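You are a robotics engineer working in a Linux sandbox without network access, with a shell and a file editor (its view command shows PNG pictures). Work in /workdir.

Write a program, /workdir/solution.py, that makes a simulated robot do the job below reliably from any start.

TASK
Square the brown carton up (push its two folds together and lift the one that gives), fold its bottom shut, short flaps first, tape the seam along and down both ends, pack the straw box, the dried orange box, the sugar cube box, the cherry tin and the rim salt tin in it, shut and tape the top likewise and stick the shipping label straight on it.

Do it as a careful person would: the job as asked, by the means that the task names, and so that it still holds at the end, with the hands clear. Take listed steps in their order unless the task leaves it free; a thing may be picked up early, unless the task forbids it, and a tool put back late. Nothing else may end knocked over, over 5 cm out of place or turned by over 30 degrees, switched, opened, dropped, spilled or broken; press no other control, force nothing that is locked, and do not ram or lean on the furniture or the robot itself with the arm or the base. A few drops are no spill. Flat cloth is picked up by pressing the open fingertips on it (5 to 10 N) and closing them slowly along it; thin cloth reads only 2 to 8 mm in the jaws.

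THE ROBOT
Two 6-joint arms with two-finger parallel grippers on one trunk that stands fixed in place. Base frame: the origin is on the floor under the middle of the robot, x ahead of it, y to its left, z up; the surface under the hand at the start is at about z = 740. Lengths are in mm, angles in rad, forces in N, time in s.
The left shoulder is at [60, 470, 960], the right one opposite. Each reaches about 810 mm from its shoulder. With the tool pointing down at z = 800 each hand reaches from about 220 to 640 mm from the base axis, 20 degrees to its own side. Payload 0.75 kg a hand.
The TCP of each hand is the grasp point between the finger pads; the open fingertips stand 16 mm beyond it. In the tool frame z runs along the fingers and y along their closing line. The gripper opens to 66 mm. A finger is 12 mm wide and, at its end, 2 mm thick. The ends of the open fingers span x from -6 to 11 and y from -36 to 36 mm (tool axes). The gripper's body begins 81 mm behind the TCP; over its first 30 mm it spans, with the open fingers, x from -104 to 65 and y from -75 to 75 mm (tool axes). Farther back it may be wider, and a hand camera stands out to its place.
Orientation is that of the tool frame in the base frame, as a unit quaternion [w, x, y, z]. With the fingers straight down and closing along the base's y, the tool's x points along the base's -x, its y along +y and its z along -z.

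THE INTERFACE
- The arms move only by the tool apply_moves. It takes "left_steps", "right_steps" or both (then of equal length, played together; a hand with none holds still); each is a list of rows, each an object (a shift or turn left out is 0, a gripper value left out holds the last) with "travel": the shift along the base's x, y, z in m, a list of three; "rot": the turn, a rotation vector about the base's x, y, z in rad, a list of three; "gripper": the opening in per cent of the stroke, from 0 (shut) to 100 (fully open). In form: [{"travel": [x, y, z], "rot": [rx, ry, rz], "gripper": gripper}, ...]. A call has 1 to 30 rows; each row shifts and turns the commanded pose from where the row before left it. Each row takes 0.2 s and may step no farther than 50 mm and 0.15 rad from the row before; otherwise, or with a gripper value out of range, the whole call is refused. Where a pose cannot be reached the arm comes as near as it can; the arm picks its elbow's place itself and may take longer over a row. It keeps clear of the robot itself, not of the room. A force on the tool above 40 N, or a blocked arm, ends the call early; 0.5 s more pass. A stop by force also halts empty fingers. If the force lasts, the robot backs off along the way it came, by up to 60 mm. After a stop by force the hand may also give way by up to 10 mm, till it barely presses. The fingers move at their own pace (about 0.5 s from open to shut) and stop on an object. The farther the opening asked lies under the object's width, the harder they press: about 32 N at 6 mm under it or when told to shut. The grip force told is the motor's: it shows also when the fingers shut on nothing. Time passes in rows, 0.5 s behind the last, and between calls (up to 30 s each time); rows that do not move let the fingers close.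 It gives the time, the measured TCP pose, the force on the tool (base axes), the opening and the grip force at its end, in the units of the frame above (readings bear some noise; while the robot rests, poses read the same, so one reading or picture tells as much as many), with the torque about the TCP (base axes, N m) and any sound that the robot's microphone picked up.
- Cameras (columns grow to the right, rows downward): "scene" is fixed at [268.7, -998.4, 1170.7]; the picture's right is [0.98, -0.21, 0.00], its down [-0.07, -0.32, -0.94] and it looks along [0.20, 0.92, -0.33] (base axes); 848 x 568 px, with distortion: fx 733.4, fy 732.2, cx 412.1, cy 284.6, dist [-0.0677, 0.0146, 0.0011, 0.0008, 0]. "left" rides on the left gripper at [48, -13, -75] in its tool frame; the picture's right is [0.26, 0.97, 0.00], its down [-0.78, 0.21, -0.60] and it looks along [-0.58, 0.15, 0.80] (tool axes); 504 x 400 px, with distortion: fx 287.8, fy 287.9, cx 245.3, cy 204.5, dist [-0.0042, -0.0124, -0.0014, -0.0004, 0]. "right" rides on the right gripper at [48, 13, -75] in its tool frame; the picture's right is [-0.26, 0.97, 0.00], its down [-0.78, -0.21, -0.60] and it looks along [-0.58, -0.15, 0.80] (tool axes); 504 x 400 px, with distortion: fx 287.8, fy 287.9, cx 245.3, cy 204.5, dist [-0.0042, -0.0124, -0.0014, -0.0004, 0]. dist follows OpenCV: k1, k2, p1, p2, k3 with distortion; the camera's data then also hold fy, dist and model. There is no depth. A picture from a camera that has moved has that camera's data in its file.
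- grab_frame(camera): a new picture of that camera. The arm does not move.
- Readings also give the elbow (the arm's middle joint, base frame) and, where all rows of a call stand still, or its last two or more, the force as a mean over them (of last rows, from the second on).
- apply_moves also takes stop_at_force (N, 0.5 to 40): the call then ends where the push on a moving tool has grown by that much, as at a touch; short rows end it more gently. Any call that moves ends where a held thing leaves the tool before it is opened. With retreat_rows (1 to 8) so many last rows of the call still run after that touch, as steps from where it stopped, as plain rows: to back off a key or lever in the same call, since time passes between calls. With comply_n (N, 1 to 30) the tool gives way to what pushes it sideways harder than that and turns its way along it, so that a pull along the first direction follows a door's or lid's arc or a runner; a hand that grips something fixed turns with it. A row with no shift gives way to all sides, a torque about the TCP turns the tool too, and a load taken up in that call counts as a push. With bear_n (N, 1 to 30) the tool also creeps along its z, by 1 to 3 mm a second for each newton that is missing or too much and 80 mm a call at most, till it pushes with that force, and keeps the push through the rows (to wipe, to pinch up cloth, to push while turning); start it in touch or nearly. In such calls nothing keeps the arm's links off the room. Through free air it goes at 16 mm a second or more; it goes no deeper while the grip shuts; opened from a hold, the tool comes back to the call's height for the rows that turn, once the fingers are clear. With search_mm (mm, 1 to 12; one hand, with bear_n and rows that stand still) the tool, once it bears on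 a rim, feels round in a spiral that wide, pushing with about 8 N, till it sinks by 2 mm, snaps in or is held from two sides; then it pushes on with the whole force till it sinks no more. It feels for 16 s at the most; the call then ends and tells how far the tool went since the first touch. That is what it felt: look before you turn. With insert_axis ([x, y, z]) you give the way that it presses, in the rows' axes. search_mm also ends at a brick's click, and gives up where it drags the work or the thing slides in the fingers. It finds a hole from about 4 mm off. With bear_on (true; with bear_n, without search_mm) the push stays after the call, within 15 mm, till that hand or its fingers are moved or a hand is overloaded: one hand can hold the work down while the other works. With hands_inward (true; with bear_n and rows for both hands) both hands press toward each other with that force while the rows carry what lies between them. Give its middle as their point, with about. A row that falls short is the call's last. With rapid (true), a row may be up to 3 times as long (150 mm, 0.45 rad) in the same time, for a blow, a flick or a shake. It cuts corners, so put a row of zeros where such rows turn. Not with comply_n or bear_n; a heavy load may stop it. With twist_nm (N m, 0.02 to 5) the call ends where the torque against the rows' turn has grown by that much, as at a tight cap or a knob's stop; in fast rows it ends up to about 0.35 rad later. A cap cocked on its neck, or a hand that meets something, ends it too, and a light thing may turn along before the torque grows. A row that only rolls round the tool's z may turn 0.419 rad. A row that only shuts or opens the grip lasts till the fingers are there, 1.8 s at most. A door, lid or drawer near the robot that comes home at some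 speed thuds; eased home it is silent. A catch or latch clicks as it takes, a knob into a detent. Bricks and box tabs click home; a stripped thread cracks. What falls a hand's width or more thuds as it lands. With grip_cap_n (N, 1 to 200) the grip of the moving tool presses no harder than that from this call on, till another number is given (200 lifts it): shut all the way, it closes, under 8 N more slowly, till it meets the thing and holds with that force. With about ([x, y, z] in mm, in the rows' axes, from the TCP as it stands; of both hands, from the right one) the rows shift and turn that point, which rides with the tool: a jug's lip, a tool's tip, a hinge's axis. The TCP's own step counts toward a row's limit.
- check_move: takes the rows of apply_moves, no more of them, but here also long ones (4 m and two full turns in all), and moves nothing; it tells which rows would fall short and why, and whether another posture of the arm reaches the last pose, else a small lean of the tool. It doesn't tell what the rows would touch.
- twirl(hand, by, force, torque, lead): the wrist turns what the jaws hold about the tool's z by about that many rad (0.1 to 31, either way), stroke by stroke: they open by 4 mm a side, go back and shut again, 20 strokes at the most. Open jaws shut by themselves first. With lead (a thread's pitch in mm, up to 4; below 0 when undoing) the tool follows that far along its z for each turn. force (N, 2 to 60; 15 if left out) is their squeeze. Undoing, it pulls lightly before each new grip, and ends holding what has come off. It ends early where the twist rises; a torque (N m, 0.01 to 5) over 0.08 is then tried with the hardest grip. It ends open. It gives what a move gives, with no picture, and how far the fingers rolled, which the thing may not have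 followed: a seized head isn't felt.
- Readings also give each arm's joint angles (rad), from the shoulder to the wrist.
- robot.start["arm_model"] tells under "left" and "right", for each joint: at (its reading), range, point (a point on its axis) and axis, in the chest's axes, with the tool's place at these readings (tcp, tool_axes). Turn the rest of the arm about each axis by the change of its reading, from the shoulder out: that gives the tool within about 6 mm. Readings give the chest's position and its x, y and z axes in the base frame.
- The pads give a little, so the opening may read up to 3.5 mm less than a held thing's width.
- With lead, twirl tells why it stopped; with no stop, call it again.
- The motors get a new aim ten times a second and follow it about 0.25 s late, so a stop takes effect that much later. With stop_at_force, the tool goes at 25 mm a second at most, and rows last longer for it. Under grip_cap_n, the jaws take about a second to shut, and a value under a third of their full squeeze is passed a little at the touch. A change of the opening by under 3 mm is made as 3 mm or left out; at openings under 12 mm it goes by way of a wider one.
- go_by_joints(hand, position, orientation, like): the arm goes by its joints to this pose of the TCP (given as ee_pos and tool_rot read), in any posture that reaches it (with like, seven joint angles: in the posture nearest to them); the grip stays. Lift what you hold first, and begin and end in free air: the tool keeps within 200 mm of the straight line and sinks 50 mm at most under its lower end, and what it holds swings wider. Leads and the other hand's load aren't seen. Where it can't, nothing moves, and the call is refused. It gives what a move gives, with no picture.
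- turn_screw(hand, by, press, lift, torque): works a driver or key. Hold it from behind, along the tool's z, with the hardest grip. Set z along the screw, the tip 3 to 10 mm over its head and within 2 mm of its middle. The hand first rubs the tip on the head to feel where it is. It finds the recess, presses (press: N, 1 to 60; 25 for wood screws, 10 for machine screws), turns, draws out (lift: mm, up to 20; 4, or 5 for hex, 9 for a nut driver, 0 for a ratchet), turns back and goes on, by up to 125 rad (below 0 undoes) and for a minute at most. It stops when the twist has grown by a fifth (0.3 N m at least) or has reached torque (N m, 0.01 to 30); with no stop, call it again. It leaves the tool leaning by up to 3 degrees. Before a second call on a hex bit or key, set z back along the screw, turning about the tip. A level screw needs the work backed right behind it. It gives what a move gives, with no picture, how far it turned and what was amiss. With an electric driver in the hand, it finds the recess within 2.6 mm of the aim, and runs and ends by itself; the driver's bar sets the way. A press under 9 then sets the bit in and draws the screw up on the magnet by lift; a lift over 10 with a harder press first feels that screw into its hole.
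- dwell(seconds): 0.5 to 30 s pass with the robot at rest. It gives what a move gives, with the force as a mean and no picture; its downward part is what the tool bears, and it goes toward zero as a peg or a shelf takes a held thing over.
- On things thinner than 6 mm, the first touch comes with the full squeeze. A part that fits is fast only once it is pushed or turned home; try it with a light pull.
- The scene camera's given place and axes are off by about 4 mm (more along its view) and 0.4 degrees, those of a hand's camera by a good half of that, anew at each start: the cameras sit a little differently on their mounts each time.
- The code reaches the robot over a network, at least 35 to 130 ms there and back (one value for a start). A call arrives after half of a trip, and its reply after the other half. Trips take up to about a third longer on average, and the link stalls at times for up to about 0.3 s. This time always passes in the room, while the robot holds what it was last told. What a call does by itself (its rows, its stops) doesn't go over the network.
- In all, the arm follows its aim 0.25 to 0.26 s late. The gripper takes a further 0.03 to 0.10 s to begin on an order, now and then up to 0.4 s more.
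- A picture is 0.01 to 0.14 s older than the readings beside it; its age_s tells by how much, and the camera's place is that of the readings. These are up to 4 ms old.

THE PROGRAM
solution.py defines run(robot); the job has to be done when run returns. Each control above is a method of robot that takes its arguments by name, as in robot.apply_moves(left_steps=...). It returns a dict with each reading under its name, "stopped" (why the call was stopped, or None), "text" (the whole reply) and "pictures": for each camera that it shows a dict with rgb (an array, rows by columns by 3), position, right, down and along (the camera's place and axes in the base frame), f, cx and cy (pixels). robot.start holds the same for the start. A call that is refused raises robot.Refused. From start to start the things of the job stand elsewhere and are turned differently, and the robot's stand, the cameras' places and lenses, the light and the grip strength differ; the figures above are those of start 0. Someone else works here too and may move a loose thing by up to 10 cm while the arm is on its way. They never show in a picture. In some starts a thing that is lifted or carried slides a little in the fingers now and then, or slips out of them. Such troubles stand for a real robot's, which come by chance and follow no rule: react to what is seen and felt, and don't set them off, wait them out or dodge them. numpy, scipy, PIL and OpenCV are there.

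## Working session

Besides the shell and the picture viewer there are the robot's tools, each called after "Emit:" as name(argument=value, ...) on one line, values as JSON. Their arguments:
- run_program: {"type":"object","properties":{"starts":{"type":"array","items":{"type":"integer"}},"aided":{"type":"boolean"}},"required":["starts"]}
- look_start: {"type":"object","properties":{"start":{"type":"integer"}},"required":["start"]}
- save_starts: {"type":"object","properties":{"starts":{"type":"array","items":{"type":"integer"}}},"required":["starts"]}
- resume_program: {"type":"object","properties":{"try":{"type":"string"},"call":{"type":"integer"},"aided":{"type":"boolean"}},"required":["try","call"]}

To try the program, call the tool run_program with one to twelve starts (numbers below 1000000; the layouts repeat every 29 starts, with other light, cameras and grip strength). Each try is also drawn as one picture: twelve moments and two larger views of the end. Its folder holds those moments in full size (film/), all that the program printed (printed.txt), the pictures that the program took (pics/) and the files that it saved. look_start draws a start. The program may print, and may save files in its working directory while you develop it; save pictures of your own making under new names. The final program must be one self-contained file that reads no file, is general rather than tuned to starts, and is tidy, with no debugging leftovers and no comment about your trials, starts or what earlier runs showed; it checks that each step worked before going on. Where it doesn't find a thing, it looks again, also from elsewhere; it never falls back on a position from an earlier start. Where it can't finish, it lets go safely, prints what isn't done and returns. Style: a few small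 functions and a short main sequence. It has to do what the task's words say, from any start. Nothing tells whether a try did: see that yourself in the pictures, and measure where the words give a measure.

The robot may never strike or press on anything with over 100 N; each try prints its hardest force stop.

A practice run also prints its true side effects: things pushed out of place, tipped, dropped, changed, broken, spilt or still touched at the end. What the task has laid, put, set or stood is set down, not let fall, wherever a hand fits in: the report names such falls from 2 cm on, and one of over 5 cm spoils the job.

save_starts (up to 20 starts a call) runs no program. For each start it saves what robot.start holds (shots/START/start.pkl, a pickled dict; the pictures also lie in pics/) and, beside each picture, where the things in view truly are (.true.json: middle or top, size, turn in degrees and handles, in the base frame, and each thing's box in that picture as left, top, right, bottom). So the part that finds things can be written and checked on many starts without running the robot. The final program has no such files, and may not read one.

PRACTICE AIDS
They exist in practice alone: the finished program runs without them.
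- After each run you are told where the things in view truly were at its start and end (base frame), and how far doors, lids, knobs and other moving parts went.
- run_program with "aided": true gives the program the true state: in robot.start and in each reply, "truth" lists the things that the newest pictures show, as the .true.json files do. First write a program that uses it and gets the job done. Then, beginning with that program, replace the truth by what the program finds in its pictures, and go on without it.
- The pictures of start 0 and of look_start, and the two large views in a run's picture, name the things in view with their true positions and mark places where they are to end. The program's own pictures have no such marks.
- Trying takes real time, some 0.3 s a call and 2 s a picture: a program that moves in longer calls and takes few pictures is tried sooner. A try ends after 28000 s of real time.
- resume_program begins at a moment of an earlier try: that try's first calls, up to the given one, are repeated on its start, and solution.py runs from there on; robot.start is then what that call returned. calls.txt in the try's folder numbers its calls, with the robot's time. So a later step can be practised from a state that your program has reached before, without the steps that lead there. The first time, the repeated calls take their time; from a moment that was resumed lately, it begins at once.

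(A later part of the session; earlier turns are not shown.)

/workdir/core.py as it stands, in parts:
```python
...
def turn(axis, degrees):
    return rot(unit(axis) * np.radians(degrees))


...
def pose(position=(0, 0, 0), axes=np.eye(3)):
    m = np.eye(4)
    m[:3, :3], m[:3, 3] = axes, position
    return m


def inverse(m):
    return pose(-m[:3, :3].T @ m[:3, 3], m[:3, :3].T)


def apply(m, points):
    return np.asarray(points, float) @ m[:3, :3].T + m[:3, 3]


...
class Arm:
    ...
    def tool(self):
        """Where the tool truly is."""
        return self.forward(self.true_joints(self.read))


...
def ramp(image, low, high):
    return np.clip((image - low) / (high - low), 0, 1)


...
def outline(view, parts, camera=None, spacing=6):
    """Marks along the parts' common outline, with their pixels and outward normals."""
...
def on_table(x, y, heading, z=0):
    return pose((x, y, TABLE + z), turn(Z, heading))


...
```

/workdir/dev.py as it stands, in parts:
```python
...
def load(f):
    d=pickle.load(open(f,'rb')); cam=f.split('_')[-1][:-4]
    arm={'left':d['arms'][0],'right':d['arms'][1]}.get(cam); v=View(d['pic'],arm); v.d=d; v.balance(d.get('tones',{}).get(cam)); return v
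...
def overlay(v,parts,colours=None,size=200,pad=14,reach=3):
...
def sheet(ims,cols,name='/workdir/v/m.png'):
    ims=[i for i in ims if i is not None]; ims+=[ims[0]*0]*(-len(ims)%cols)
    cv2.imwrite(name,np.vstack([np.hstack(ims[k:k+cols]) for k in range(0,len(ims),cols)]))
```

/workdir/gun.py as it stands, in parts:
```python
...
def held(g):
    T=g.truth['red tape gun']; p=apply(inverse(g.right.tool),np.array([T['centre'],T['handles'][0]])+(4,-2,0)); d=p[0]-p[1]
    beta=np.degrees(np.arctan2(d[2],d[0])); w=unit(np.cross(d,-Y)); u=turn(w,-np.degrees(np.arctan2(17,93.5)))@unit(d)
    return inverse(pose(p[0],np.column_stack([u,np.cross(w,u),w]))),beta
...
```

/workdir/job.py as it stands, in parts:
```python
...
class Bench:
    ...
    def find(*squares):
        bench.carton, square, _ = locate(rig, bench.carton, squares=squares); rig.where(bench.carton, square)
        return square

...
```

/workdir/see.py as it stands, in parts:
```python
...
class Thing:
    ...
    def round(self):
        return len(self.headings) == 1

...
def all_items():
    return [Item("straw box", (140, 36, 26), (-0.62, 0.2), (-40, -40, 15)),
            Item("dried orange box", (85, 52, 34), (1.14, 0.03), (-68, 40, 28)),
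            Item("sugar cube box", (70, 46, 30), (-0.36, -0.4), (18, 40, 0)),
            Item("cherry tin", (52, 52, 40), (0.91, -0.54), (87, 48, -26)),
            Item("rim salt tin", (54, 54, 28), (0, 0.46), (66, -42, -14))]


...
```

View /workdir/v/m.png

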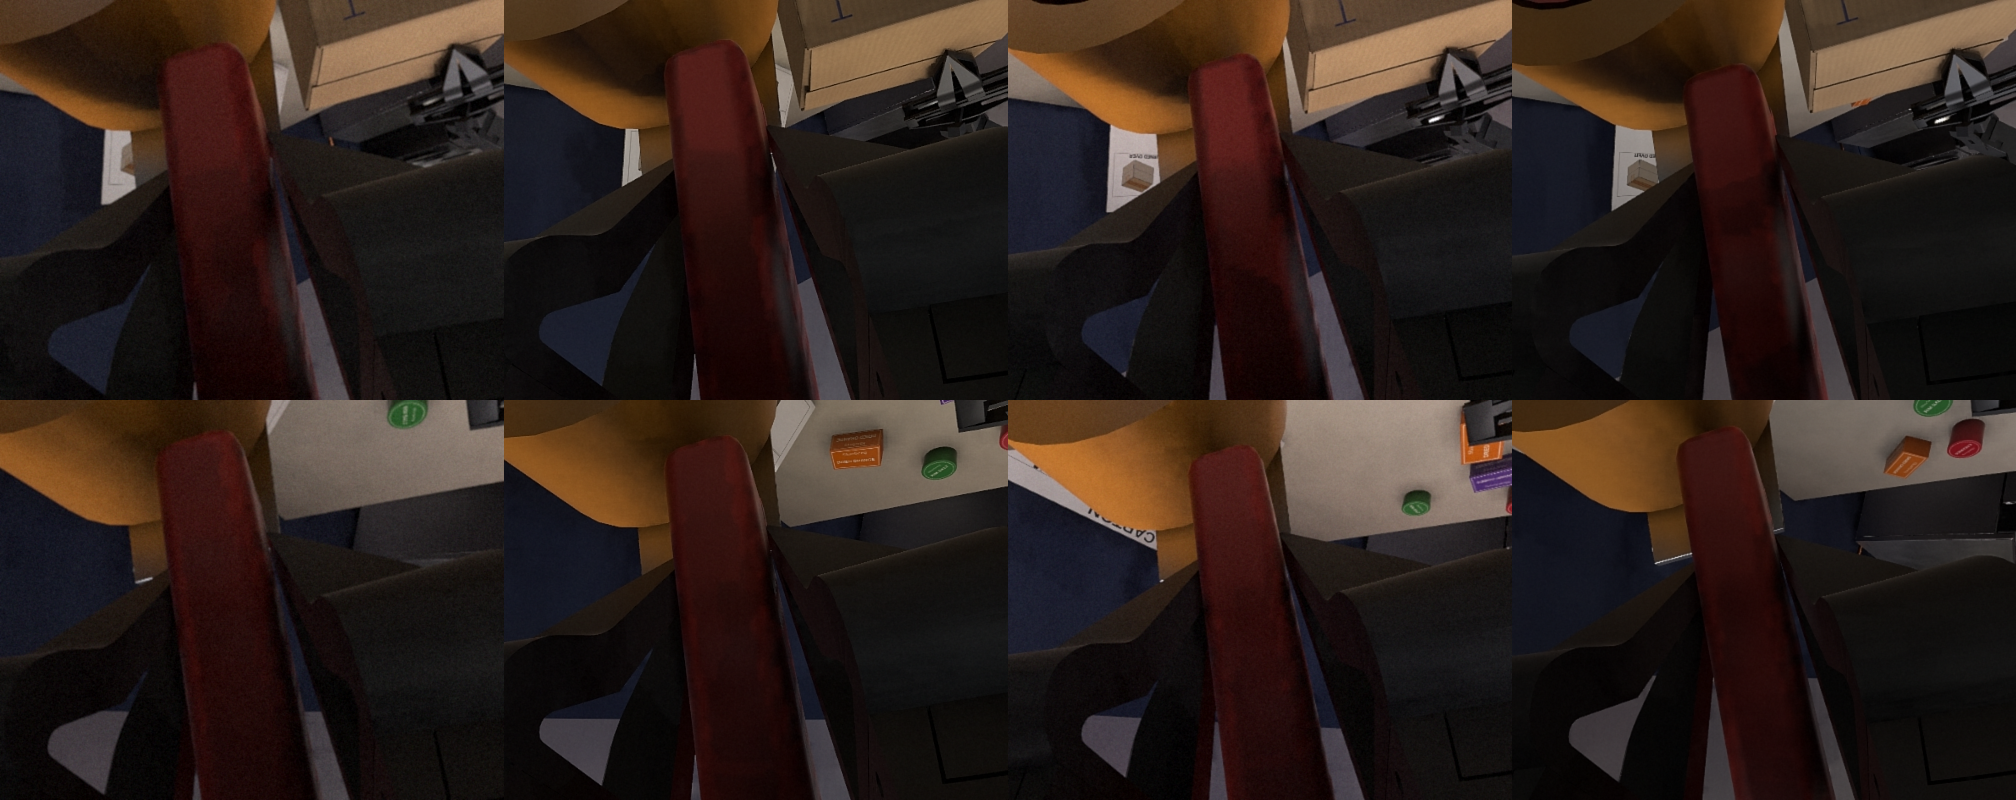

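```bash
cd /workdir && cat > t51.py <<'E'
from gun import *
import glob,re
def pairs(run):
    out=[]
    for d in sorted(glob.glob(f'runs/{run}_start*')):
        L=open(d+'/log.txt').read().split('\n')
        for k,l in enumerate(L):
            if l.startswith('== mark gun'): out.append([f'{d}/p_{int(l.split()[-1]):03d}_right.pkl'])
            if l.startswith('again'):
                j=k-1
                while not re.match(r'#(\d+)',L[j]): j-=1
                out[-1].append(f"{d}/p_{int(re.match(r'#(\d+)',L[j])[1])+1:03d}_right.pkl")
    return out
class G: pass
def truth(v):
    g=G(); g.truth={t['name']:t for t in v.d['truth']}; g.right=v.d['arms'][1]
    return held(g)
def grip(x): return pose(x[:3], turn(Z, x[3]) @ turn(Y, -x[4]) @ turn(X, 180))
def est(view):
    red, amber = ramp(-view.green, 0.12, 0.3), ramp(view.warm + view.green, 0.55, 0.9)
    x, matched = fit([(view, (red, 1 - red), slice(1)), (view, (amber, 1 - amber), slice(1, 2))],
                     lambda x: apply(view.tool @ inverse(grip(x)), GUN_PARTS),
                     vec(-51, -17, -3, 0, 46), vec(8, 1, 4, 1, 10), (30, 15, 8, 4, 4))
    return x,matched,red,amber
def draw(v,H,parts=GUN_PARTS,im=None,col=(0,255,0)):
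    im=np.clip(255*(v.rgb[:,:,::-1]/255.)**.6,0,255).astype(np.uint8).copy() if im is None else im
    P=apply(v.tool@inverse(H),parts)
    for i in range(len(P)):
        for p in outline(v,P[i:i+1],spacing=5)[1]: cv2.circle(im,tuple(np.round(p).astype(int).tolist()),1,col,-1)
    return im
if __name__=='__main__':
    ims=[]
    for pr in pairs(104):
        if not any(f'start{s}/' in pr[0] for s in (93,105)) or len(pr)<2: continue
        for f in pr:
            v=load(f); H,b=truth(v); x,m,red,amber=est(v)
            print(f,np.round(H[:3,3],1),round(b,1),'est',x,round(m,2))
            im=draw(v,grip(x)); draw(v,H,im=im,col=(255,255,0))
            ims+=[im,np.dstack([0*red,amber*255,red*255]).astype(np.uint8)]
    sheet(ims[:12],4)
E
python3 t51.py
```

```text
runs/104_start105/p_247_right.pkl [-52.1 -21.2   2.5] 43.5 est [-52.17 -15.34  -2.49   0.44  43.5 ] 0.37
runs/104_start105/p_271_right.pkl [-65.8 -19.2   1.4] 46.6 est [-62.95 -15.3   -1.89  -1.3   46.06] 0.45
runs/104_start105/p_542_right.pkl [-57.1 -20.3   9.8] 47.3 est [-57.03 -15.11   5.33   0.1   47.44] 0.42
runs/104_start105/p_563_right.pkl [-65.9 -20.4   8.6] 49.1 est [-64.78 -16.75   6.66   0.07  49.39] 0.45
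runs/104_start93/p_252_right.pkl [-53.5 -21.7 -15.2] 47.8 est [-51.2  -15.85 -10.3    0.08  48.28] 0.4
runs/104_start93/p_271_right.pkl [-57.3 -18.3 -13.7] 47.2 est [-55.56 -16.6   -8.87  -1.05  53.71] 0.48
```

View /workdir/v/m.png

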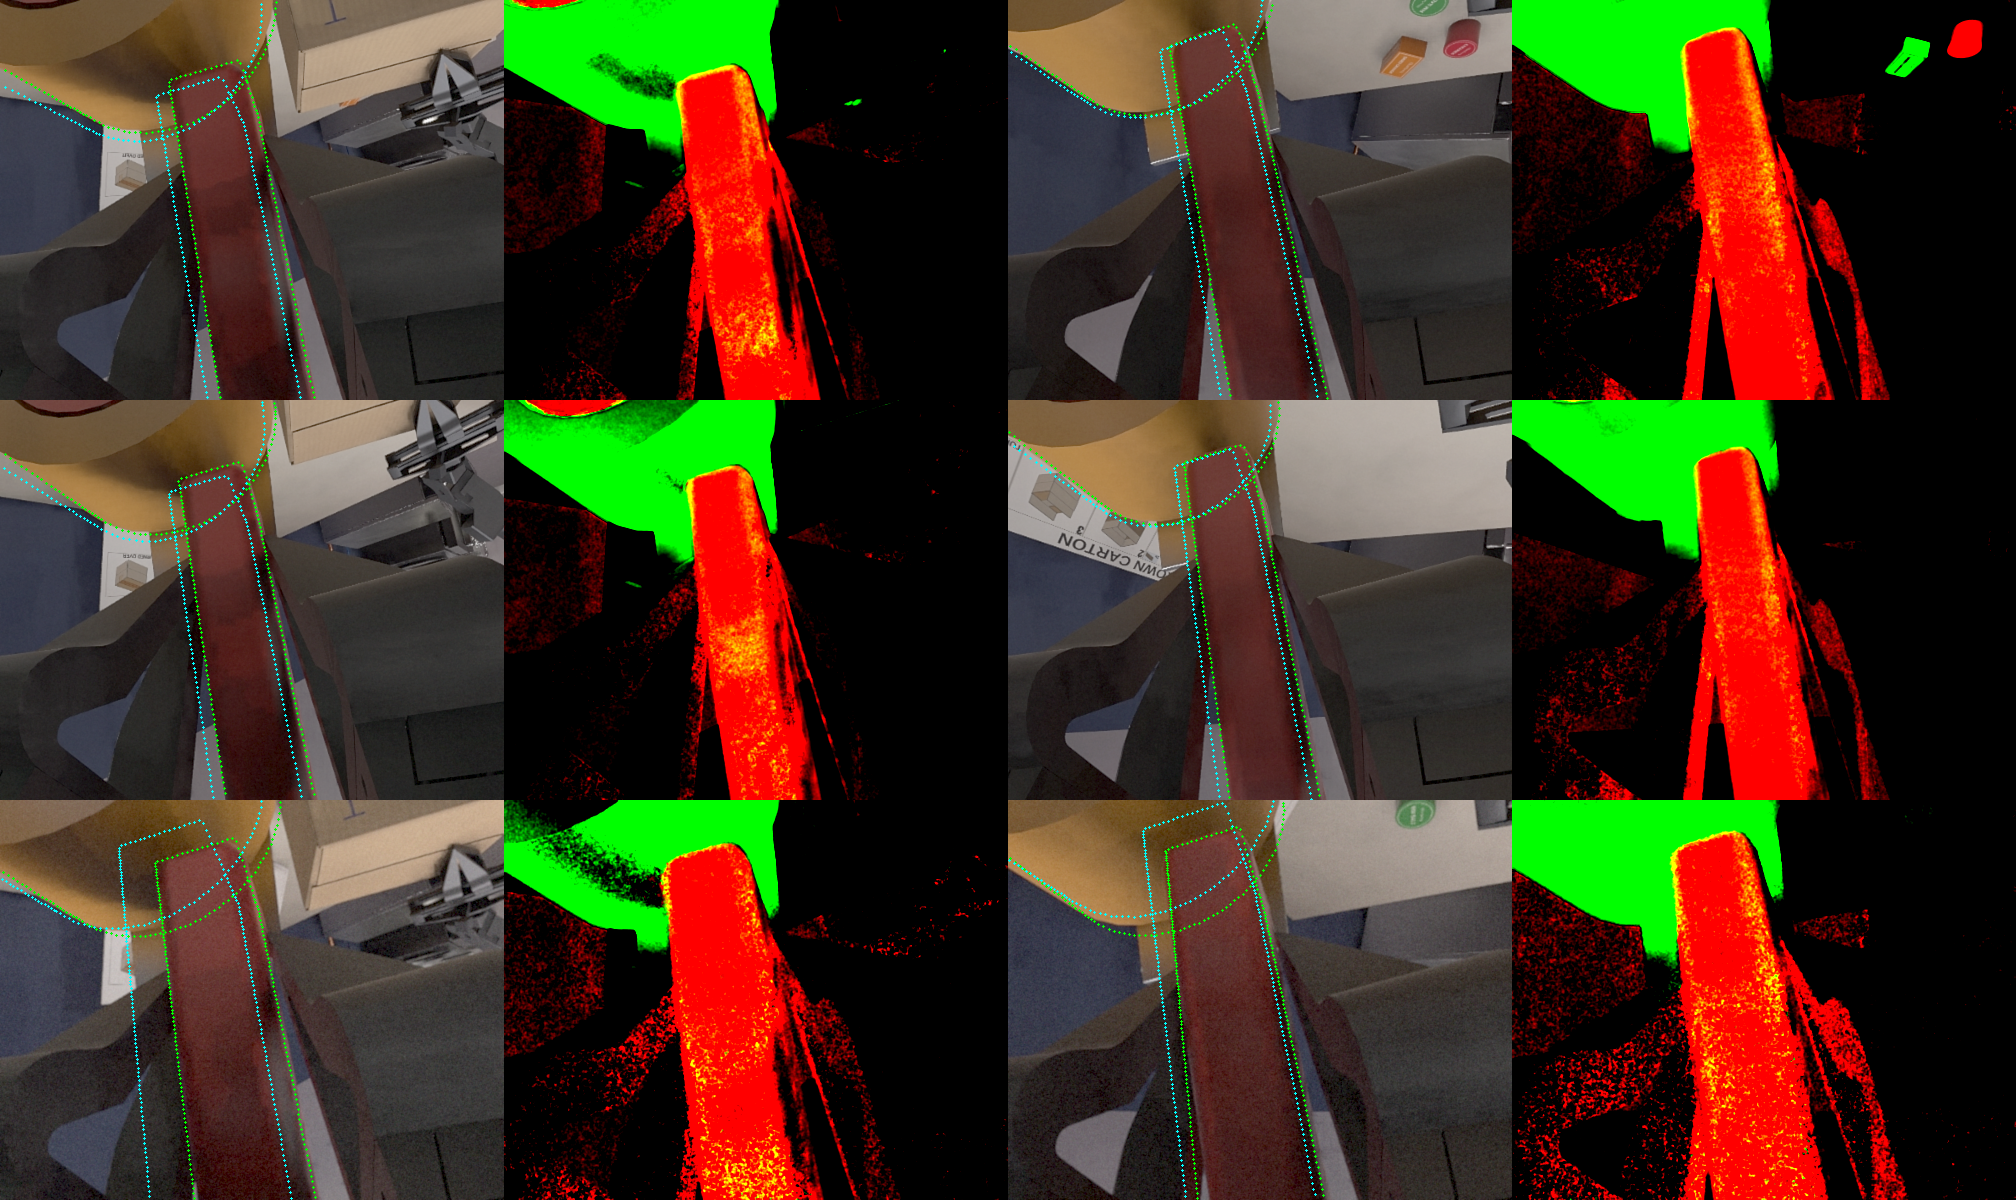

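```bash
cd /workdir && cat > t52.py <<'E'
from t51 import *
import pickle
data=[]
for run in ('097','098','099','100','101','102','103','104'):
    for pr in pairs(run):
        for k,f in enumerate(pr):
            try: v=load(f); H,b=truth(v)
            except Exception as e: print(f,e); continue
            data.append((f,k,v,H,b))
print(len(data))
def est2(view,band=None,parts=GUN_PARTS,start=vec(-53,-16,-3,0,46),sig=vec(8,1,4,1,10),lo=0.55):
    red, amber = ramp(-view.green, 0.12, 0.3), ramp(view.warm + view.green, lo, 0.9)
    clear=np.ones_like(amber)
    if band: clear[:,band[0]:band[1]]=0
    return fit([(view, (red, 1 - red), slice(1)), (view, (amber*clear, (1 - amber)*clear), slice(1, 2))],
                     lambda x: apply(view.tool @ inverse(grip(x)), parts), start, sig, (30, 15, 8, 4, 4))
def score(name,f):
    E=[]
    for fn,k,v,H,b in data:
        x,m=f(v); e=apply(H@inverse(grip(x)),ROLLER)-ROLLER
        E.append((k,b,e[0],e[2],x[4]-b,m))
    E=np.array(E)
    print(name,*[f'k{k}: along {E[E[:,0]==k,2].mean():.1f}±{E[E[:,0]==k,2].std():.1f} across {E[E[:,0]==k,3].mean():.1f}±{E[E[:,0]==k,3].std():.1f} [{E[E[:,0]==k,3].min():.0f},{E[E[:,0]==k,3].max():.0f}] pitch {E[E[:,0]==k,4].mean():.1f}±{E[E[:,0]==k,4].std():.1f} m{E[E[:,0]==k,5].min():.2f} |' for k in (0,1)],flush=True)
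    return E
if __name__=='__main__':
    score('now',lambda v:est(v)[:2])
    for band in (125,600),(125,255),(110,600),(135,255): score(str(band),lambda v:est2(v,band))
E
OMP_NUM_THREADS=1 python3 t52.py
```

```text
Traceback (most recent call last):
  File "/workdir/t52.py", line 5, in <module>
    for pr in pairs(run):
              ~~~~~^^^^^
  File "/workdir/t51.py", line 6, in pairs
    L=open(d+'/log.txt').read().split('\n')
      ~~~~^^^^^^^^^^^^^^
FileNotFoundError: [Errno 2] No such file or directory: 'runs/098_start67/log.txt'
```

```bash
cd /workdir && sed -i "s/for run in ('097','098','099','100','101','102','103','104')/for run in ('092','094','097','104')/" t52.py && ls -d runs/09[0-7]* | tr '\n' ' ' && sed -i "s#        L=open(d+'/log.txt')#        if not os.path.exists(d+'/log.txt'): continue\n        L=open(d+'/log.txt')#" t51.py && OMP_NUM_THREADS=1 python3 t52.py
```

```text
runs/090_start11 runs/091_start0 runs/091_start11 runs/091_start12 runs/091_start2 runs/091_start24 runs/091_start9 runs/092_start0 runs/092_start11 runs/092_start24 runs/092_start9 runs/093_start5 runs/094_start29 runs/094_start31 runs/094_start34 runs/094_start35 runs/094_start38 runs/094_start41 runs/094_start45 runs/094_start46 runs/094_start48 runs/094_start51 runs/094_start52 runs/094_start56 runs/095_start41 runs/096_start41 runs/097_start59 runs/097_start63 runs/097_start65 runs/097_start67 runs/097_start69 runs/097_start74 runs/097_start75 runs/097_start79 runs/097_start82 runs/097_start83 runs/097_start84 runs/097_start86 98
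now k0: along -1.9±1.2 across 1.0±4.1 [-7,8] pitch -0.4±0.6 m0.30 | k1: along -2.0±2.9 across -6.8±8.9 [-27,5] pitch 1.5±2.0 m0.43 |
(125, 600) k0: along -2.2±1.9 across -0.1±7.8 [-53,20] pitch -0.0±2.1 m0.34 | k1: along -1.9±2.8 across -7.3±8.4 [-26,4] pitch 1.7±1.9 m0.50 |
(125, 255) k0: along -1.7±1.2 across -0.9±7.6 [-55,8] pitch 0.1±2.1 m0.35 | k1: along -1.9±2.8 across -8.3±9.1 [-28,4] pitch 1.9±2.1 m0.46 |
(110, 600) k0: along -2.1±1.8 across -0.3±5.0 [-9,19] pitch 0.0±0.8 m0.31 | k1: along -1.9±2.8 across -9.7±9.5 [-29,3] pitch 2.3±2.3 m0.49 |
(135, 255) k0: along -1.8±1.2 across -0.2±7.4 [-53,8] pitch -0.1±2.1 m0.35 | k1: along -2.0±2.9 across -7.4±9.3 [-29,5] pitch 1.7±2.1 m0.47 |
```

```bash
cd /workdir && cat > t53.py <<'E'
from t52 import *
def est3(view,band=None,rows=400,parts=GUN_PARTS,start=vec(-53,-16,-3,0,46),sig=vec(8,1,4,1,10),rr=(0.12,0.3),sp=6):
    red, amber = ramp(-view.green, *rr), ramp(view.warm + view.green, 0.55, 0.9)
    clear=np.ones_like(amber); top=clear.copy(); top[rows:]=0
    if band: clear[:,band[0]:band[1]]=0
    return fit([(view, (red*top, (1 - red)*top), slice(1)), (view, (amber*clear, (1 - amber)*clear), slice(1, 2))],
                     lambda x: apply(view.tool @ inverse(grip(x)), parts), start, sig, (30, 15, 8, 4, 4),sp)
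if __name__=='__main__':
    for rows in 140,200,280:
        for band in None,(130,255): score(f'{rows} {band}',lambda v:est3(v,band,rows))
    for rr in (0.2,0.4),(0.3,0.45): score(f'{rr}',lambda v:est3(v,(130,255),rr=rr))
E
OMP_NUM_THREADS=1 python3 t53.py
```

```text
98
140 None k0: along -0.3±1.3 across 2.4±3.7 [-6,9] pitch -1.4±0.6 m0.42 | k1: along -0.0±3.1 across -1.2±3.1 [-5,6] pitch -0.9±0.7 m0.43 |
140 (130, 255) k0: along -0.3±1.3 across 1.6±3.7 [-6,9] pitch -1.1±0.6 m0.57 | k1: along -0.2±3.0 across -1.4±2.9 [-6,6] pitch -0.8±0.7 m0.54 |
200 None k0: along -1.0±1.3 across 2.3±3.6 [-5,9] pitch -1.1±0.5 m0.42 | k1: along -1.5±2.8 across -4.8±9.7 [-30,6] pitch 0.7±2.5 m0.39 |
200 (130, 255) k0: along -1.0±1.3 across 1.5±3.7 [-6,9] pitch -0.9±0.6 m0.51 | k1: along -1.6±2.8 across -3.3±5.2 [-22,6] pitch 0.2±1.2 m0.45 |
280 None k0: along -2.3±1.6 across -1.1±7.7 [-56,8] pitch 0.3±1.9 m0.33 | k1: along -1.6±4.0 across -18.4±18.8 [-65,5] pitch 5.0±5.1 m0.34 |
280 (130, 255) k0: along -2.3±1.6 across -2.3±7.4 [-56,7] pitch 0.7±1.8 m0.38 | k1: along -1.6±3.8 across -21.4±19.1 [-63,4] pitch 5.8±5.4 m0.41 |
(0.2, 0.4) k0: along -1.1±1.7 across -2.1±4.9 [-14,6] pitch -0.0±1.0 m0.34 | k1: along -1.0±2.8 across -7.1±7.9 [-30,6] pitch 1.1±1.8 m0.41 |
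(0.3, 0.45) k0: along -0.9±2.1 across -2.7±5.1 [-18,9] pitch -0.2±1.3 m0.32 | k1: along -0.1±2.9 across -8.2±7.1 [-31,4] pitch 1.0±1.5 m0.43 |
```

```bash
cd /workdir && for s in 87 89 90 91 95 97 100 101 102 105; do echo "== $s"; grep -n "Trying\|Stopped\|>> \['stop\|>> \['[^h]" runs/104_start$s/log.txt | cut -c1-170; done; echo; grep -n "Trying" -B8 runs/104_start97/log.txt | cut -c1-220
```

```text
== 87
== 89
13:Trying again, as the fingers missed the sugar cube box.
18:Trying again, as the fingers missed the sugar cube box.
== 90
== 91
== 95
== 97
143:  #324 >> ['stopped in row 3 (left hand): the force on the tool passed its limit at 50 N (the readings are from after the stop); the commanded pose is now the measure
144:Trying again, as a move was cut short (stopped in row 3 (left hand): the force on the tool passed its limit at 50 N (the readings are from after the stop); the comman
== 100
173:  #432 >> ['stopped in row 7 (left hand): the held thing left the tool; the commanded pose is now the measured one']
174:Trying again, as a move was cut short (stopped in row 7 (left hand): the held thing left the tool; the commanded pose is now the measured one).
222:  #559 >> ['stopped in row 12 (right hand): the held thing left the tool; the commanded pose is now the measured one']
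223:Trying again, as a move was cut short (stopped in row 12 (right hand): the held thing left the tool; the commanded pose is now the measured one).
251:Trying again, as too little tape stuck to the seam.
293:Trying again, as too little tape stuck to the seam.
335:Stopped, as too little tape stuck to the seam. Not done: shutting and taping the top; sticking the label on.
== 101
== 102
240:Trying again, as the tape did not stick to the carton's end.
== 105
13:Trying again, as the fingers missed the sugar cube box.

136-#310  l p[409 139 831] e[9.  7.1 1. ] er[-0.2 -0.3  1.5] F[-4 22  6] w0.0 q[ 0.4  0.7  2.   2.   1.1 -2.8]
137-#310  r p[405 -79 825] e[ 3.  -1.3  6.7] er[ 0.9 -1.  -0.1] F[-10 -23  10] w66.0 q[ 0.5  0.8  1.8  2.   1.2 -2.2]
138-#312 free front [419.0, -67.0, 792.0] 175.0 90 in [427.0, 20.0, 748.0] 175.0 kB=90 kT=1 fB=90 lw=87.7 rw=87.7
139-== mark flipped at call 312
140-#318 located [409.6  27.6 792.8] 86.2 sq 87.9 [0 0 0 0] m 0.81 | #318  front [419.0, -67.0, 792.0] 175.0 90 in [427.0, 20.0, 748.0] 175.0 kB=90 kT=1 fB=90 rw=87.7
141-== mark upright at call 319
142-#322 straw  seen true [324.0, 382.0, 753.0] 137.0 tilt 0  est [311.7 385.5 -42.8] score 0.85 m 0.82
143-  #324 >> ['stopped in row 3 (left hand): the force on the tool passed its limit at 50 N (the readings are from after the stop); the commanded pose is now the measured one']
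144:Trying again, as a move was cut short (stopped in row 3 (left hand): the force on the tool passed its limit at 50 N (the readings are from after the stop); the commanded pose is now the measured one).
```

```bash
cd /workdir && grep -n "Trying" -B4 -A3 runs/104_start89/log.txt | cut -c1-200; echo; grep -n "fingers missed" -B4 -A3 runs/104_start105/log.txt runs/104_start93/log.txt -h| cut -c1-200; echo;  grep -n "held thing" -B5 -A8 runs/104_start100/log.txt | cut -c1-200 | head -60
```

```text
9-taping (np.float64(414.0430711902614), -70, 60) 0.25
10-== mark bench at call 65
11-#68 sugar  seen true [659.0, 132.0, 755.0] 44.0 tilt 0  est [654.  126.6  36.3] score 0.63 m 0.40
12-#77 sugar  gripped true [660.0, 131.0, 755.0] 42.0 tilt 0  w 64.9 e [ 0.8 -0.5  2.1] F [ 9. -4.  6.] held [654.8 126.  757. ]
13:Trying again, as the fingers missed the sugar cube box.
14-#86 sugar  seen true [652.0, 135.0, 755.0] 37.0 tilt 0  est [650.1 130.7  37.3] score 0.80 m 0.78
15-[70. 30. 46.]
16-#89 sugar  seen true [652.0, 135.0, 755.0] 37.0 tilt 0  est [649.6 130.4  31.1] score 0.65 m 0.44
17-#93 sugar  gripped true [655.0, 110.0, 755.0] 19.0 tilt 0  w 0.0 e [4.4 1.  2.7] F [ 3. -1.  1.] held [654.3 131.4 757.6]
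18:Trying again, as the fingers missed the sugar cube box.
19-#102 sugar  seen true [655.0, 110.0, 755.0] 19.0 tilt 0  est [655.6 105.2  19.6] score 0.91 m 0.64
20-[70. 46. 30.]
21-#105 sugar  seen true [655.0, 110.0, 755.0] 19.0 tilt 0  est [639.7 107.7  13.3] score 0.71 m 0.40

9-taping (np.float64(410.0), -70, 60) 0.25
10-== mark bench at call 65
11-#68 sugar  seen true [645.0, 194.0, 755.0] 172.0 tilt 0  est [639.5 191.6  -7.7] score 0.78 m 1.04
12-#71 sugar  gripped true [696.0, 190.0, 755.0] 174.0 tilt 0  w 0.0 e [ 3.3 -0.4  1.5] F [-0. -0.  3.] held [642.9 191.3 756.5]
13:Trying again, as the fingers missed the sugar cube box.
14-#82 sugar  seen true [696.0, 190.0, 755.0] 174.0 tilt 0  est [691.7 185.7  -6.2] score 0.91 m 0.88
15-[70. 46. 30.]
16-#85 sugar  seen true [696.0, 190.0, 755.0] 174.0 tilt 0  est [689.9 187.   -5.8] score 0.74 m 1.18
--
9-taping (np.float64(410.0), -70, 60) 0.25
10-== mark bench at call 69
11-#73 dried  seen true [309.0, 134.0, 757.0] -173.0 tilt 0  est [313.7 133.9   8. ] score 0.77 m 0.89
12-#79 dried  gripped true [342.0, 208.0, 757.0] -171.0 tilt 0  w 0.0 e [-1.5 -0.7 -0.5] F [ 0. -1.  3.] held [312.2 133.3 756.5]
13:Trying again, as the fingers missed the dried orange box.
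14-#90 dried  seen true [342.0, 208.0, 757.0] -171.0 tilt 0  est [343.2 207.7   9.2] score 0.52 m 0.42
15-[85. 52. 34.]
16-== mark cleared at call 91

168-#417 cherry down true [324.0, 1.0, 781.0] 73.0 tilt 24  w 49.9 e [-0.9  2.4 -0.6] F [ 1. -0.  3.]
169-#419 cherry left true [322.0, -10.0, 767.0] 76.0 tilt 0  w 63.9 e [-2.  -0.1  0.4] F [-2.  2. -4.]
170-  inside cherry tin 0.033
171-#424 rim sa seen true [447.0, 402.0, 754.0] 39.0 tilt 0  est [443.3 399.1   5.8] score 0.31 m 0.35
172-#430 rim sa gripped true [448.0, 400.0, 754.0] 39.0 tilt 0  w 52.7 e [ 1.2  0.6 -0.7] F [-6.  2.  4.] held [444.5 399.7 753.3]
173:  #432 >> ['stopped in row 7 (left hand): the held thing left the tool; the commanded pose is now the measured one']
174:Trying again, as a move was cut short (stopped in row 7 (left hand): the held thing left the tool; the commanded pose is now the measured one).
175-#442 located [410.3  27.7 792.8] 84.2 sq 87.3 [0 0 0 0] m 0.94 | #442  front [405.0, -61.0, 792.0] 174.0 90 in [415.0, 25.0, 748.0] 174.0 kB=90 kT=1 fB=90 lT=-2 rw=87.8
176-  inside rim salt tin 0.0
177-  inside rim salt tin 0.0
178-  inside rim salt tin 0.0
179-#453 rim sa seen true [446.0, 402.0, 754.0] 35.0 tilt 0  est [443.8 405.1   2.2] score 0.28 m 0.45
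180-[54. 54. 28.]
181-#456 rim sa seen true [446.0, 402.0, 754.0] 35.0 tilt 0  est [444.6 404.8  13.7] score 0.31 m 0.53
182-#462 rim sa gripped true [448.0, 401.0, 754.0] 35.0 tilt 0  w 52.2 e [ 3. -0.  0.] F [-6.  3.  3.] held [447.6 404.8 754. ]
--
217-#547 off front [365.0, -153.0, 792.0] 148.0 90 in [411.0, -79.0, 748.0] 148.0 kB=90 kT=90 fB=90 fT=90 rB=90 rT=90 rw=87.8
218-== mark long2 at call 547
219-#551 located [408.3 -75.8 792.8] 59.0 sq 87.8 [90 90 90 90] m 0.96 | #551  =
220-#553 tape g seen true [539.0, -322.0, 769.0] -6.0 tilt 0 STALE est [ 541.4 -318.6   -5.5] score 0.90 m 0.98
221-#558 gripped gun [539.0, -323.0, 769.0] -6.0 0 740.0 grip at [-48.6 -11.5  -2.7] beta 12.2 w 21.9 F 12.5 e [-0. -0. -0.] [-0.19  0.57 -2.54] 
222:  #559 >> ['stopped in row 12 (right hand): the held thing left the tool; the commanded pose is now the measured one']
223:Trying again, as a move was cut short (stopped in row 12 (right hand): the held thing left the tool; the commanded pose is now the measured one).
224-#565 tape g seen true [553.0, -325.0, 769.0] -19.0 tilt 0 STALE est [ 555.8 -320.5  -17.9] score 0.86 m 1.00
225-#575 gripped gun [552.0, -328.0, 769.0] -17.0 0 740.0 grip at [-51.3 -11.2  -5.5] beta 11.2 w 22.1 F 12.5 e [-3. -3. -3.] [-0.23  0.66 -2.28] 
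226-#577 tight gun [588.0, -336.0, 838.0] -17.0 31 734.0 grip at [-56.5 -11.7 -12.3] beta 42.9 w 21.9 F 31.8 e [ 1. -1. -1.] [-0.17  0.93 -2.4 ] 
227-#578 lifted gun [576.0, -334.0, 939.0] -17.0 59 792.0 grip at [-56.1 -11.  -13.9] beta 45.5 w 21.9 F 32.2 e [ 0. -2.  0.] [ 0.12  1.84 -2.56] 
228-#580 hanging gun [410.0, -433.0, 1016.0] 58.0 98 860.0 grip at [-62.5 -18.5 -13.7] beta 48.3 w 21.6 F 32.3 e [ 1. -1. -0.] [ 0.88  1.24 -1.52] 
229-in hand (array([-61.41, -15.42, -10.03,   0.07,  48.94]), np.float64(0.3867924528301887))
230-== mark gun2 at call 581
231-#584 to [-152   55   11] beta 48 roller -160 51 across 6 psi 12 F -1 -0 e [1. 0. 5.] #584  front [365.0, -153.0, 792.0] 148.0 90 in [411.0, -79.0, 748.0] 148.0 kB=90 kT=90 fT=90 rB=90 rT=90 rw=87.
```

```bash
cd /workdir && sed -n 1,14p runs/104_start97/log.txt | cut -c1-200; sed -n 145,156p runs/104_start97/log.txt | cut -c1-200; sed -n 320,326p runs/104_start97/calls.txt | cut -c1-200; sed -n 1,30p runs/104_start89/log.txt | cut -c1-160; cat > t54.py <<'E'
from gun import *
import job
ims=[]
for n in 68,86,89,102,105:
    v=load(f'runs/104_start89/p_{n:03d}_left.pkl'); it=all_items()[2]
    ins,out=it.colours(v)
    ims.append(np.vstack([np.clip(255*(v.rgb[:,:,::-1]/255.)**.7,0,255).astype(np.uint8),np.dstack([0*ins,out*120,ins*255]).astype(np.uint8)]))
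sheet(ims[:4],4)
E
python3 t54.py
```

```text
survey agreement 0.81
#53 straw  seen true [324.0, 382.0, 753.0] 137.0 tilt 0  est [308.2 389.  -42.3] score 0.80 m 0.90
#55 dried  seen true [403.0, 270.0, 757.0] -170.0 tilt 0  est [386.6 277.2  10.1] score 0.38 m 0.39
#57 sugar  seen true [440.0, 425.0, 755.0] -164.0 tilt 0  est [423.9 431.8  16.8] score 0.79 m 0.74
#59 cherry seen true [587.0, 371.0, 760.0] 177.0 tilt 0  est [573.  378.6  -0.6] score 0.87 m 0.91
#61 rim sa seen true [609.0, 100.0, 754.0] 29.0 tilt 0  est [591.7 105.9   0.2] score 0.81 m 0.89
#63 tape g seen true [464.0, -313.0, 769.0] 5.0 tilt 0  est [ 457.3 -305.     6.3] score 0.86 m 0.96
#65 shippi seen true [515.0, -455.0, 815.0] -90.0 tilt 0  est [ 512.1 -445.6    1.3] score 0.90 m 0.63
taping (np.float64(410.0), -60, 60) 0.25
== mark bench at call 65
#69 dried  seen true [403.0, 270.0, 757.0] -170.0 tilt 0  est [392.3 276.8  10.3] score 0.61 m 0.72
#72 dried  gripped true [403.0, 273.0, 757.0] -171.0 tilt 0  w 51.0 e [-2.3 -0.2 -2.5] F [ 2. -1.  5.] held [390.  276.7 754.5]
#74 dried  lifted true [401.0, 272.0, 981.0] -171.0 tilt 0  w 49.8 e [ 0.3 -0.5 -1.5] F [-0.  0. -5.] held [392.7 276.4 980.5]
#77 dried  over true [453.0, 297.0, 791.0] 179.0 tilt 2  w 49.8 e [ 0.7  0.8 -0.4] F [ 2. -1.  2.]
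#334 located [409.5  27.7 792.8] 86.0 sq 87.7 [0 0 0 0] m 0.79 | #334  =
  inside straw box 0.0
  inside straw box 0.0
  inside straw box 0.0
#345 straw  seen true [311.0, 462.0, 753.0] 136.0 tilt 0  est [294.4 469.5 -42.5] score 0.88 m 0.90
[140.  36.  26.]
#348 straw  seen true [311.0, 462.0, 753.0] 136.0 tilt 0  est [298.1 465.4 -42.9] score 0.86 m 0.69
#351 straw  gripped true [312.0, 464.0, 753.0] 136.0 tilt 0  w 35.1 e [-0.2  1.6 -0.2] F [ 4. -0.  7.] held [298.  467.  752.8]
#353 straw  lifted true [308.0, 462.0, 974.0] 136.0 tilt 0  w 34.2 e [-1.7  1.8 -1.5] F [-0.  0. -8.] held [296.5 467.2 976.5]
#361 straw  over true [465.0, 56.0, 807.0] -5.0 tilt 20  w 34.2 e [0.5 0.4 0.3] F [ 12. -16.  -4.]
#362 straw  down true [466.0, 55.0, 769.0] -5.0 tilt 20  w 34.2 e [0.9 0.2 0.4] F [ 2. -2.  3.]
#364 straw  left true [468.0, 61.0, 760.0] -5.0 tilt 0  w 48.0 e [1.4 2.6 0.2] F [-13.  15.  -5.]
320 622.1 s apply_moves
321 623.5 s apply_moves
322 623.7 s grab_frame
323 625.8 s apply_moves
324 627.7 s apply_moves
325 628.6 s apply_moves
326 631.5 s apply_moves
survey agreement 0.87
#53 straw  seen true [340.0, 437.0, 753.0] 76.0 tilt 0  est [341.2 437.8  75.1] score 0.58 m 0.55
#55 dried  seen true [640.0, 332.0, 757.0] -175.0 tilt 0  est [644.4 326.9   4. ] score 0.85 m 0.94
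#57 sugar  seen true [659.0, 132.0, 755.0] 44.0 tilt 0  est [659.6 125.9  42.3] score 0.88 m 0.44
#59 cherry seen true [532.0, 462.0, 760.0] 172.0 tilt 0  est [537.2 460.6  33.7] score 0.81 m 0.94
#61 rim sa seen true [610.0, 467.0, 754.0] -16.0 tilt 0  est [617.1 464.    0. ] score 0.85 m 0.91
#63 tape g seen true [514.0, -313.0, 769.0] 5.0 tilt 0  est [ 510.5 -315.7    4.3] score 0.92 m 1.00
#65 shippi seen true [565.0, -455.0, 815.0] -90.0 tilt 0  est [ 559.8 -460.8   -0.7] score 0.91 m 0.55
taping (np.float64(414.0430711902614), -70, 60) 0.25
== mark bench at call 65
#68 sugar  seen true [659.0, 132.0, 755.0] 44.0 tilt 0  est [654.  126.6  36.3] score 0.63 m 0.40
#77 sugar  gripped true [660.0, 131.0, 755.0] 42.0 tilt 0  w 64.9 e [ 0.8 -0.5  2.1] F [ 9. -4.  6.] held [654.8 126.  757. ]
Trying again, as the fingers missed the sugar cube box.
#86 sugar  seen true [652.0, 135.0, 755.0] 37.0 tilt 0  est [650.1 130.7  37.3] score 0.80 m 0.78
[70. 30. 46.]
#89 sugar  seen true [652.0, 135.0, 755.0] 37.0 tilt 0  est [649.6 130.4  31.1] score 0.65 m 0.44
#93 sugar  gripped true [655.0, 110.0, 755.0] 19.0 tilt 0  w 0.0 e [4.4 1.  2.7] F [ 3. -1.  1.] held [654.3 131.4 757.6]
Trying again, as the fingers missed the sugar cube box.
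#102 sugar  seen true [655.0, 110.0, 755.0] 19.0 tilt 0  est [655.6 105.2  19.6] score 0.91 m 0.64
[70. 46. 30.]
#105 sugar  seen true [655.0, 110.0, 755.0] 19.0 tilt 0  est [639.7 107.7  13.3] score 0.71 m 0.40
#115 sugar  gripped true [660.0, 105.0, 755.0] 9.0 tilt 0  w 51.0 e [1.7 1.2 1.1] F [-6.  3.  2.] held [655.9 105.  756.2]
#117 sugar  lifted true [660.0, 104.0, 974.0] 3.0 tilt 5  w 47.3 e [ 1.2  1.5 -2.8] F [ 1. -0. -6.] held [655.4 105.3 977.1]
#120 sugar  over true [456.0, 297.0, 773.0] 11.0 tilt 5  w 47.3 e [-0.3 -0.6 -0.2] F [-5.  2.  4.]
#121 sugar  down true [486.0, 296.0, 755.0] 10.0 tilt 0  w 46.9 e [ 1.4 -2.5  1.9] F [-7.  4.  9.]
#123 sugar  left true [486.0, 296.0, 755.0] 10.0 tilt 0  w 60.9 e [-0.6 -0.8 -2.5] F [ 1. -0. -6.]
== mark cleared at call 126
#129 located [474.6  -2.4 747. ] -0.3 sq 2.3 [] m 0.76 | #129  front [474.0, 85.0, 742.0] -90.0 0 in [429.0, 85.0, 828.0] -90.0 lw=2.0 rw=2.0
#142 down -2.8000000000000007 front [475.0, 90.0, 742.0] -90.0 0 in [430.0, 90.0, 829.0] -90.0 lw=2.0 rw=2.0
#145 25 front [481.0, 92.0, 742.0] -90.0 0 in [436.0, 92.0, 829.0] -90.0 lw=22.7 rw=22.7
```

View /workdir/v/m.png

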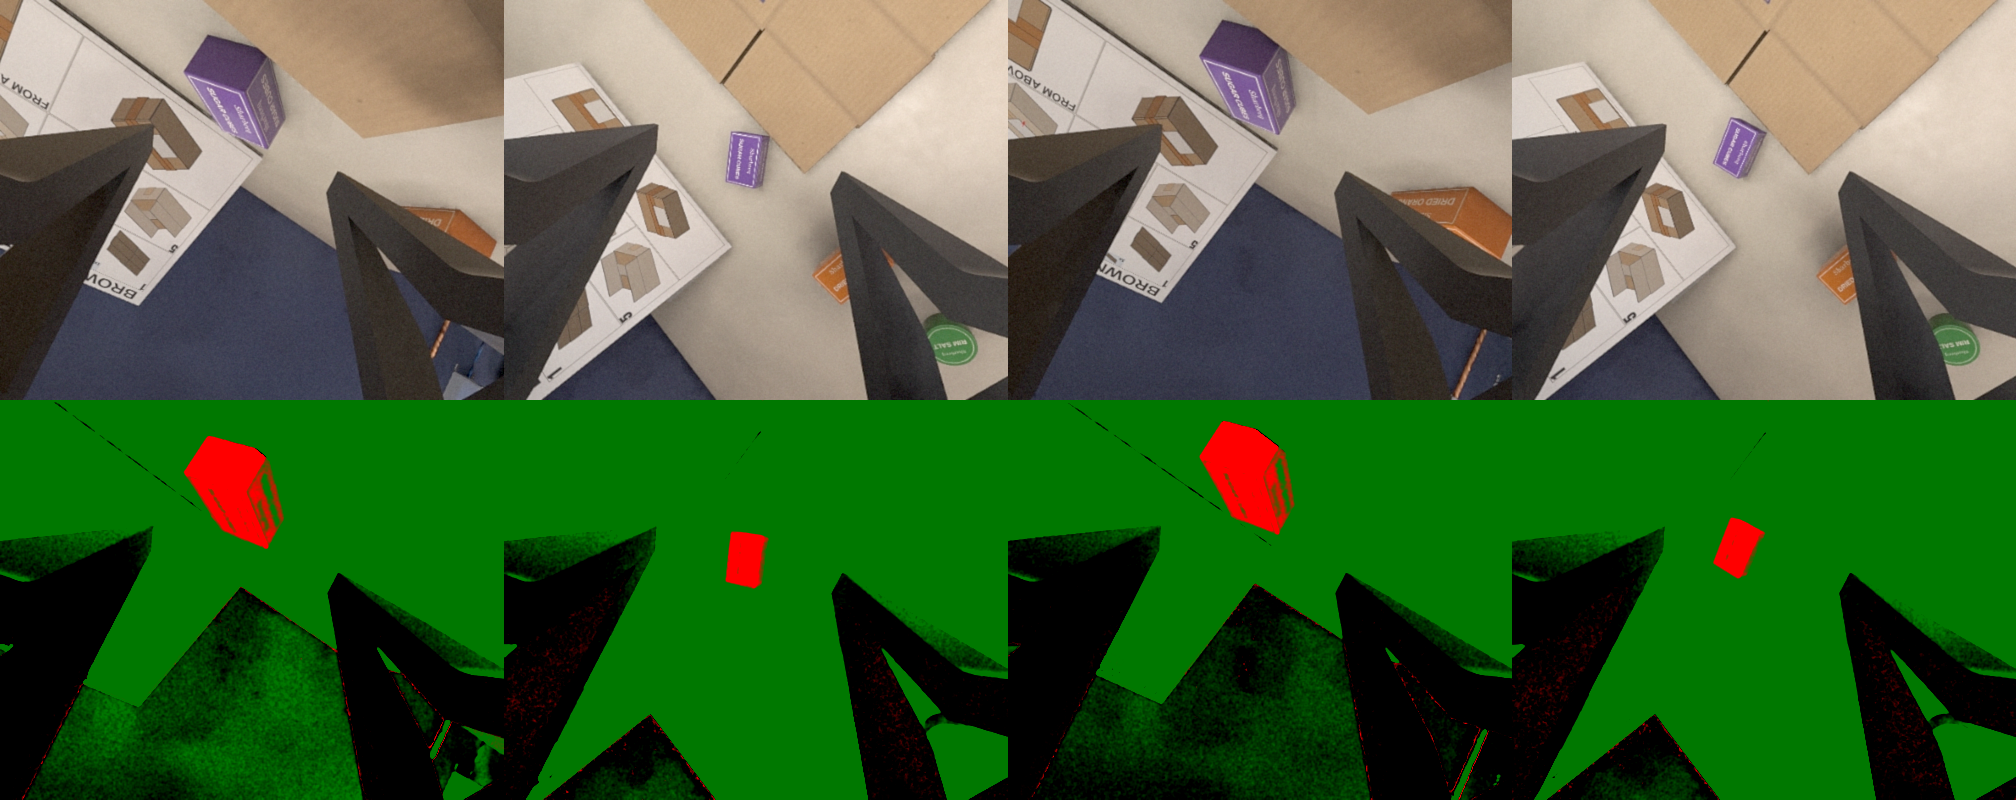

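```bash
cd /workdir && sed -n 352,396p core.py; cat > t54.py <<'E'
from gun import *
ims=[]
for n in 57,68,86,89,102,105:
    v=load(f'runs/104_start89/p_{n:03d}_left.pkl'); it=all_items()[2]
    T=[t for t in v.d['truth'] if t['name'].startswith('sugar')][0]; print(T['size'])
    it.pose=on_table(*T['centre'][:2],T['yaw']); ok=it.find([v]); print(n,T['centre'],T['yaw'],it.dbg)
    ims.append(overlay(v,apply(it.pose,it.parts),it.colours,size=400))
sheet(ims,3)
E
python3 t54.py
```

```text
            self.on_hand = inverse(arm.nominal(arm.read)) @ self.pose
            self.place()
        smooth = cv2.GaussianBlur(self.rgb.astype(np.float32), (0, 0), 0.7) + 4
        red, green, blue = np.log(smooth).transpose(2, 0, 1)
        self.warm, self.green, self.bright = red - blue, green - (red + blue) / 2, smooth.max(2)

    def place(self):
        """Work out a hand camera's true pose from what is known of its arm's errors."""
        arm = self.arm
        self.mounted = pose(self.on_hand[:3, 3] + arm.mount[:3], rot(arm.mount[3:]) @ self.on_hand[:3, :3])
        self.tool = arm.forward(arm.true_joints(self.read))
        self.pose = self.tool @ self.mounted

    def balance(self, tone=None):
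        """Make the colours relative to the table's; without a guess at its tone, find it beside the carton's."""
        grid = np.stack(np.meshgrid(np.arange(280, 660, 5.0), np.arange(-480, 520, 5.0), [TABLE]), -1).reshape(-1, 3)
        warm, green, bright = (self.sample(image, grid) for image in (self.warm, self.green, self.bright))
        lit = (bright > 60) & (np.abs(green) < 0.13)
        if tone is None:
            levels = np.arange(-0.2, 1.0, 0.01)
            table, card = ((np.abs(warm[lit, None] - levels - d) < 0.05).sum(0) for d in (0, CARD_WARMTH))
            tone = vec(levels[np.argmax(table * (card + 0.1 * lit.sum()))], 0.02)
        table = lit & (np.abs(warm - tone[0]) < 0.09)
        if table.sum() > 150:
            tone = vec(np.median(warm[table]), np.median(green[table]))
        self.warm, self.green = self.warm - tone[0], self.green - tone[1]
        return tone

    def cardboard(self):
        """How much each pixel looks like the carton, and how much like the table."""
        plain = ramp(np.abs(self.green - 0.01), 0.17, 0.1)
        warm = ramp(self.warm, 0.02, CARD_WARMTH - 0.02)
        return (warm * plain * ramp(self.warm, 0.72, 0.58) * ramp(self.bright, 28, 42),
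                (1 - warm) * ramp(self.bright, 45, 60))

    def tinted(self, warm, green):
        """How much each pixel has this colour, and how much another one."""
        share = (self.warm * warm + self.green * green) / (warm ** 2 + green ** 2)
        astray = np.abs(self.warm * green - self.green * warm) / (warm ** 2 + green ** 2)
        inside = ramp(share, 0.25, 0.65) * ramp(astray / np.maximum(share, 0.5), 0.5, 0.3) * ramp(self.bright, 18, 30)
        return inside, (1 - inside) * ramp(self.bright, 45, 60)

    def project(self, points, camera=None):
        camera = self.pose if camera is None else camera
        c = (np.asarray(points, float) - camera[:3, 3]) @ camera[:3, :3]
[70.0, 46.0, 30.0]
57 [659.0, 132.0, 755.0] 44.0 (np.float32(0.88111275), array([659.62, 125.83,  42.5 ]), np.float64(0.45))
[70.0, 46.0, 30.0]
68 [659.0, 132.0, 755.0] 44.0 (np.float32(0.6344826), array([653.97, 126.63,  36.3 ]), np.float64(0.4024390243902439))
[70.0, 46.0, 30.0]
86 [652.0, 135.0, 755.0] 37.0 (np.float32(0.92362124), array([653.12, 127.42,  38.57]), np.float64(0.42857142857142855))
[70.0, 46.0, 30.0]
89 [652.0, 135.0, 755.0] 37.0 (np.float32(0.65249306), array([649.59, 130.43,  31.08]), np.float64(0.4375))
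[70.0, 46.0, 30.0]
102 [655.0, 110.0, 755.0] 19.0 (np.float32(0.9106441), array([656.62, 102.82,  16.23]), np.float64(0.4523809523809524))
[70.0, 46.0, 30.0]
105 [655.0, 110.0, 755.0] 19.0 (np.float32(0.70502514), array([639.75, 107.71,  13.25]), np.float64(0.39705882352941174))
```

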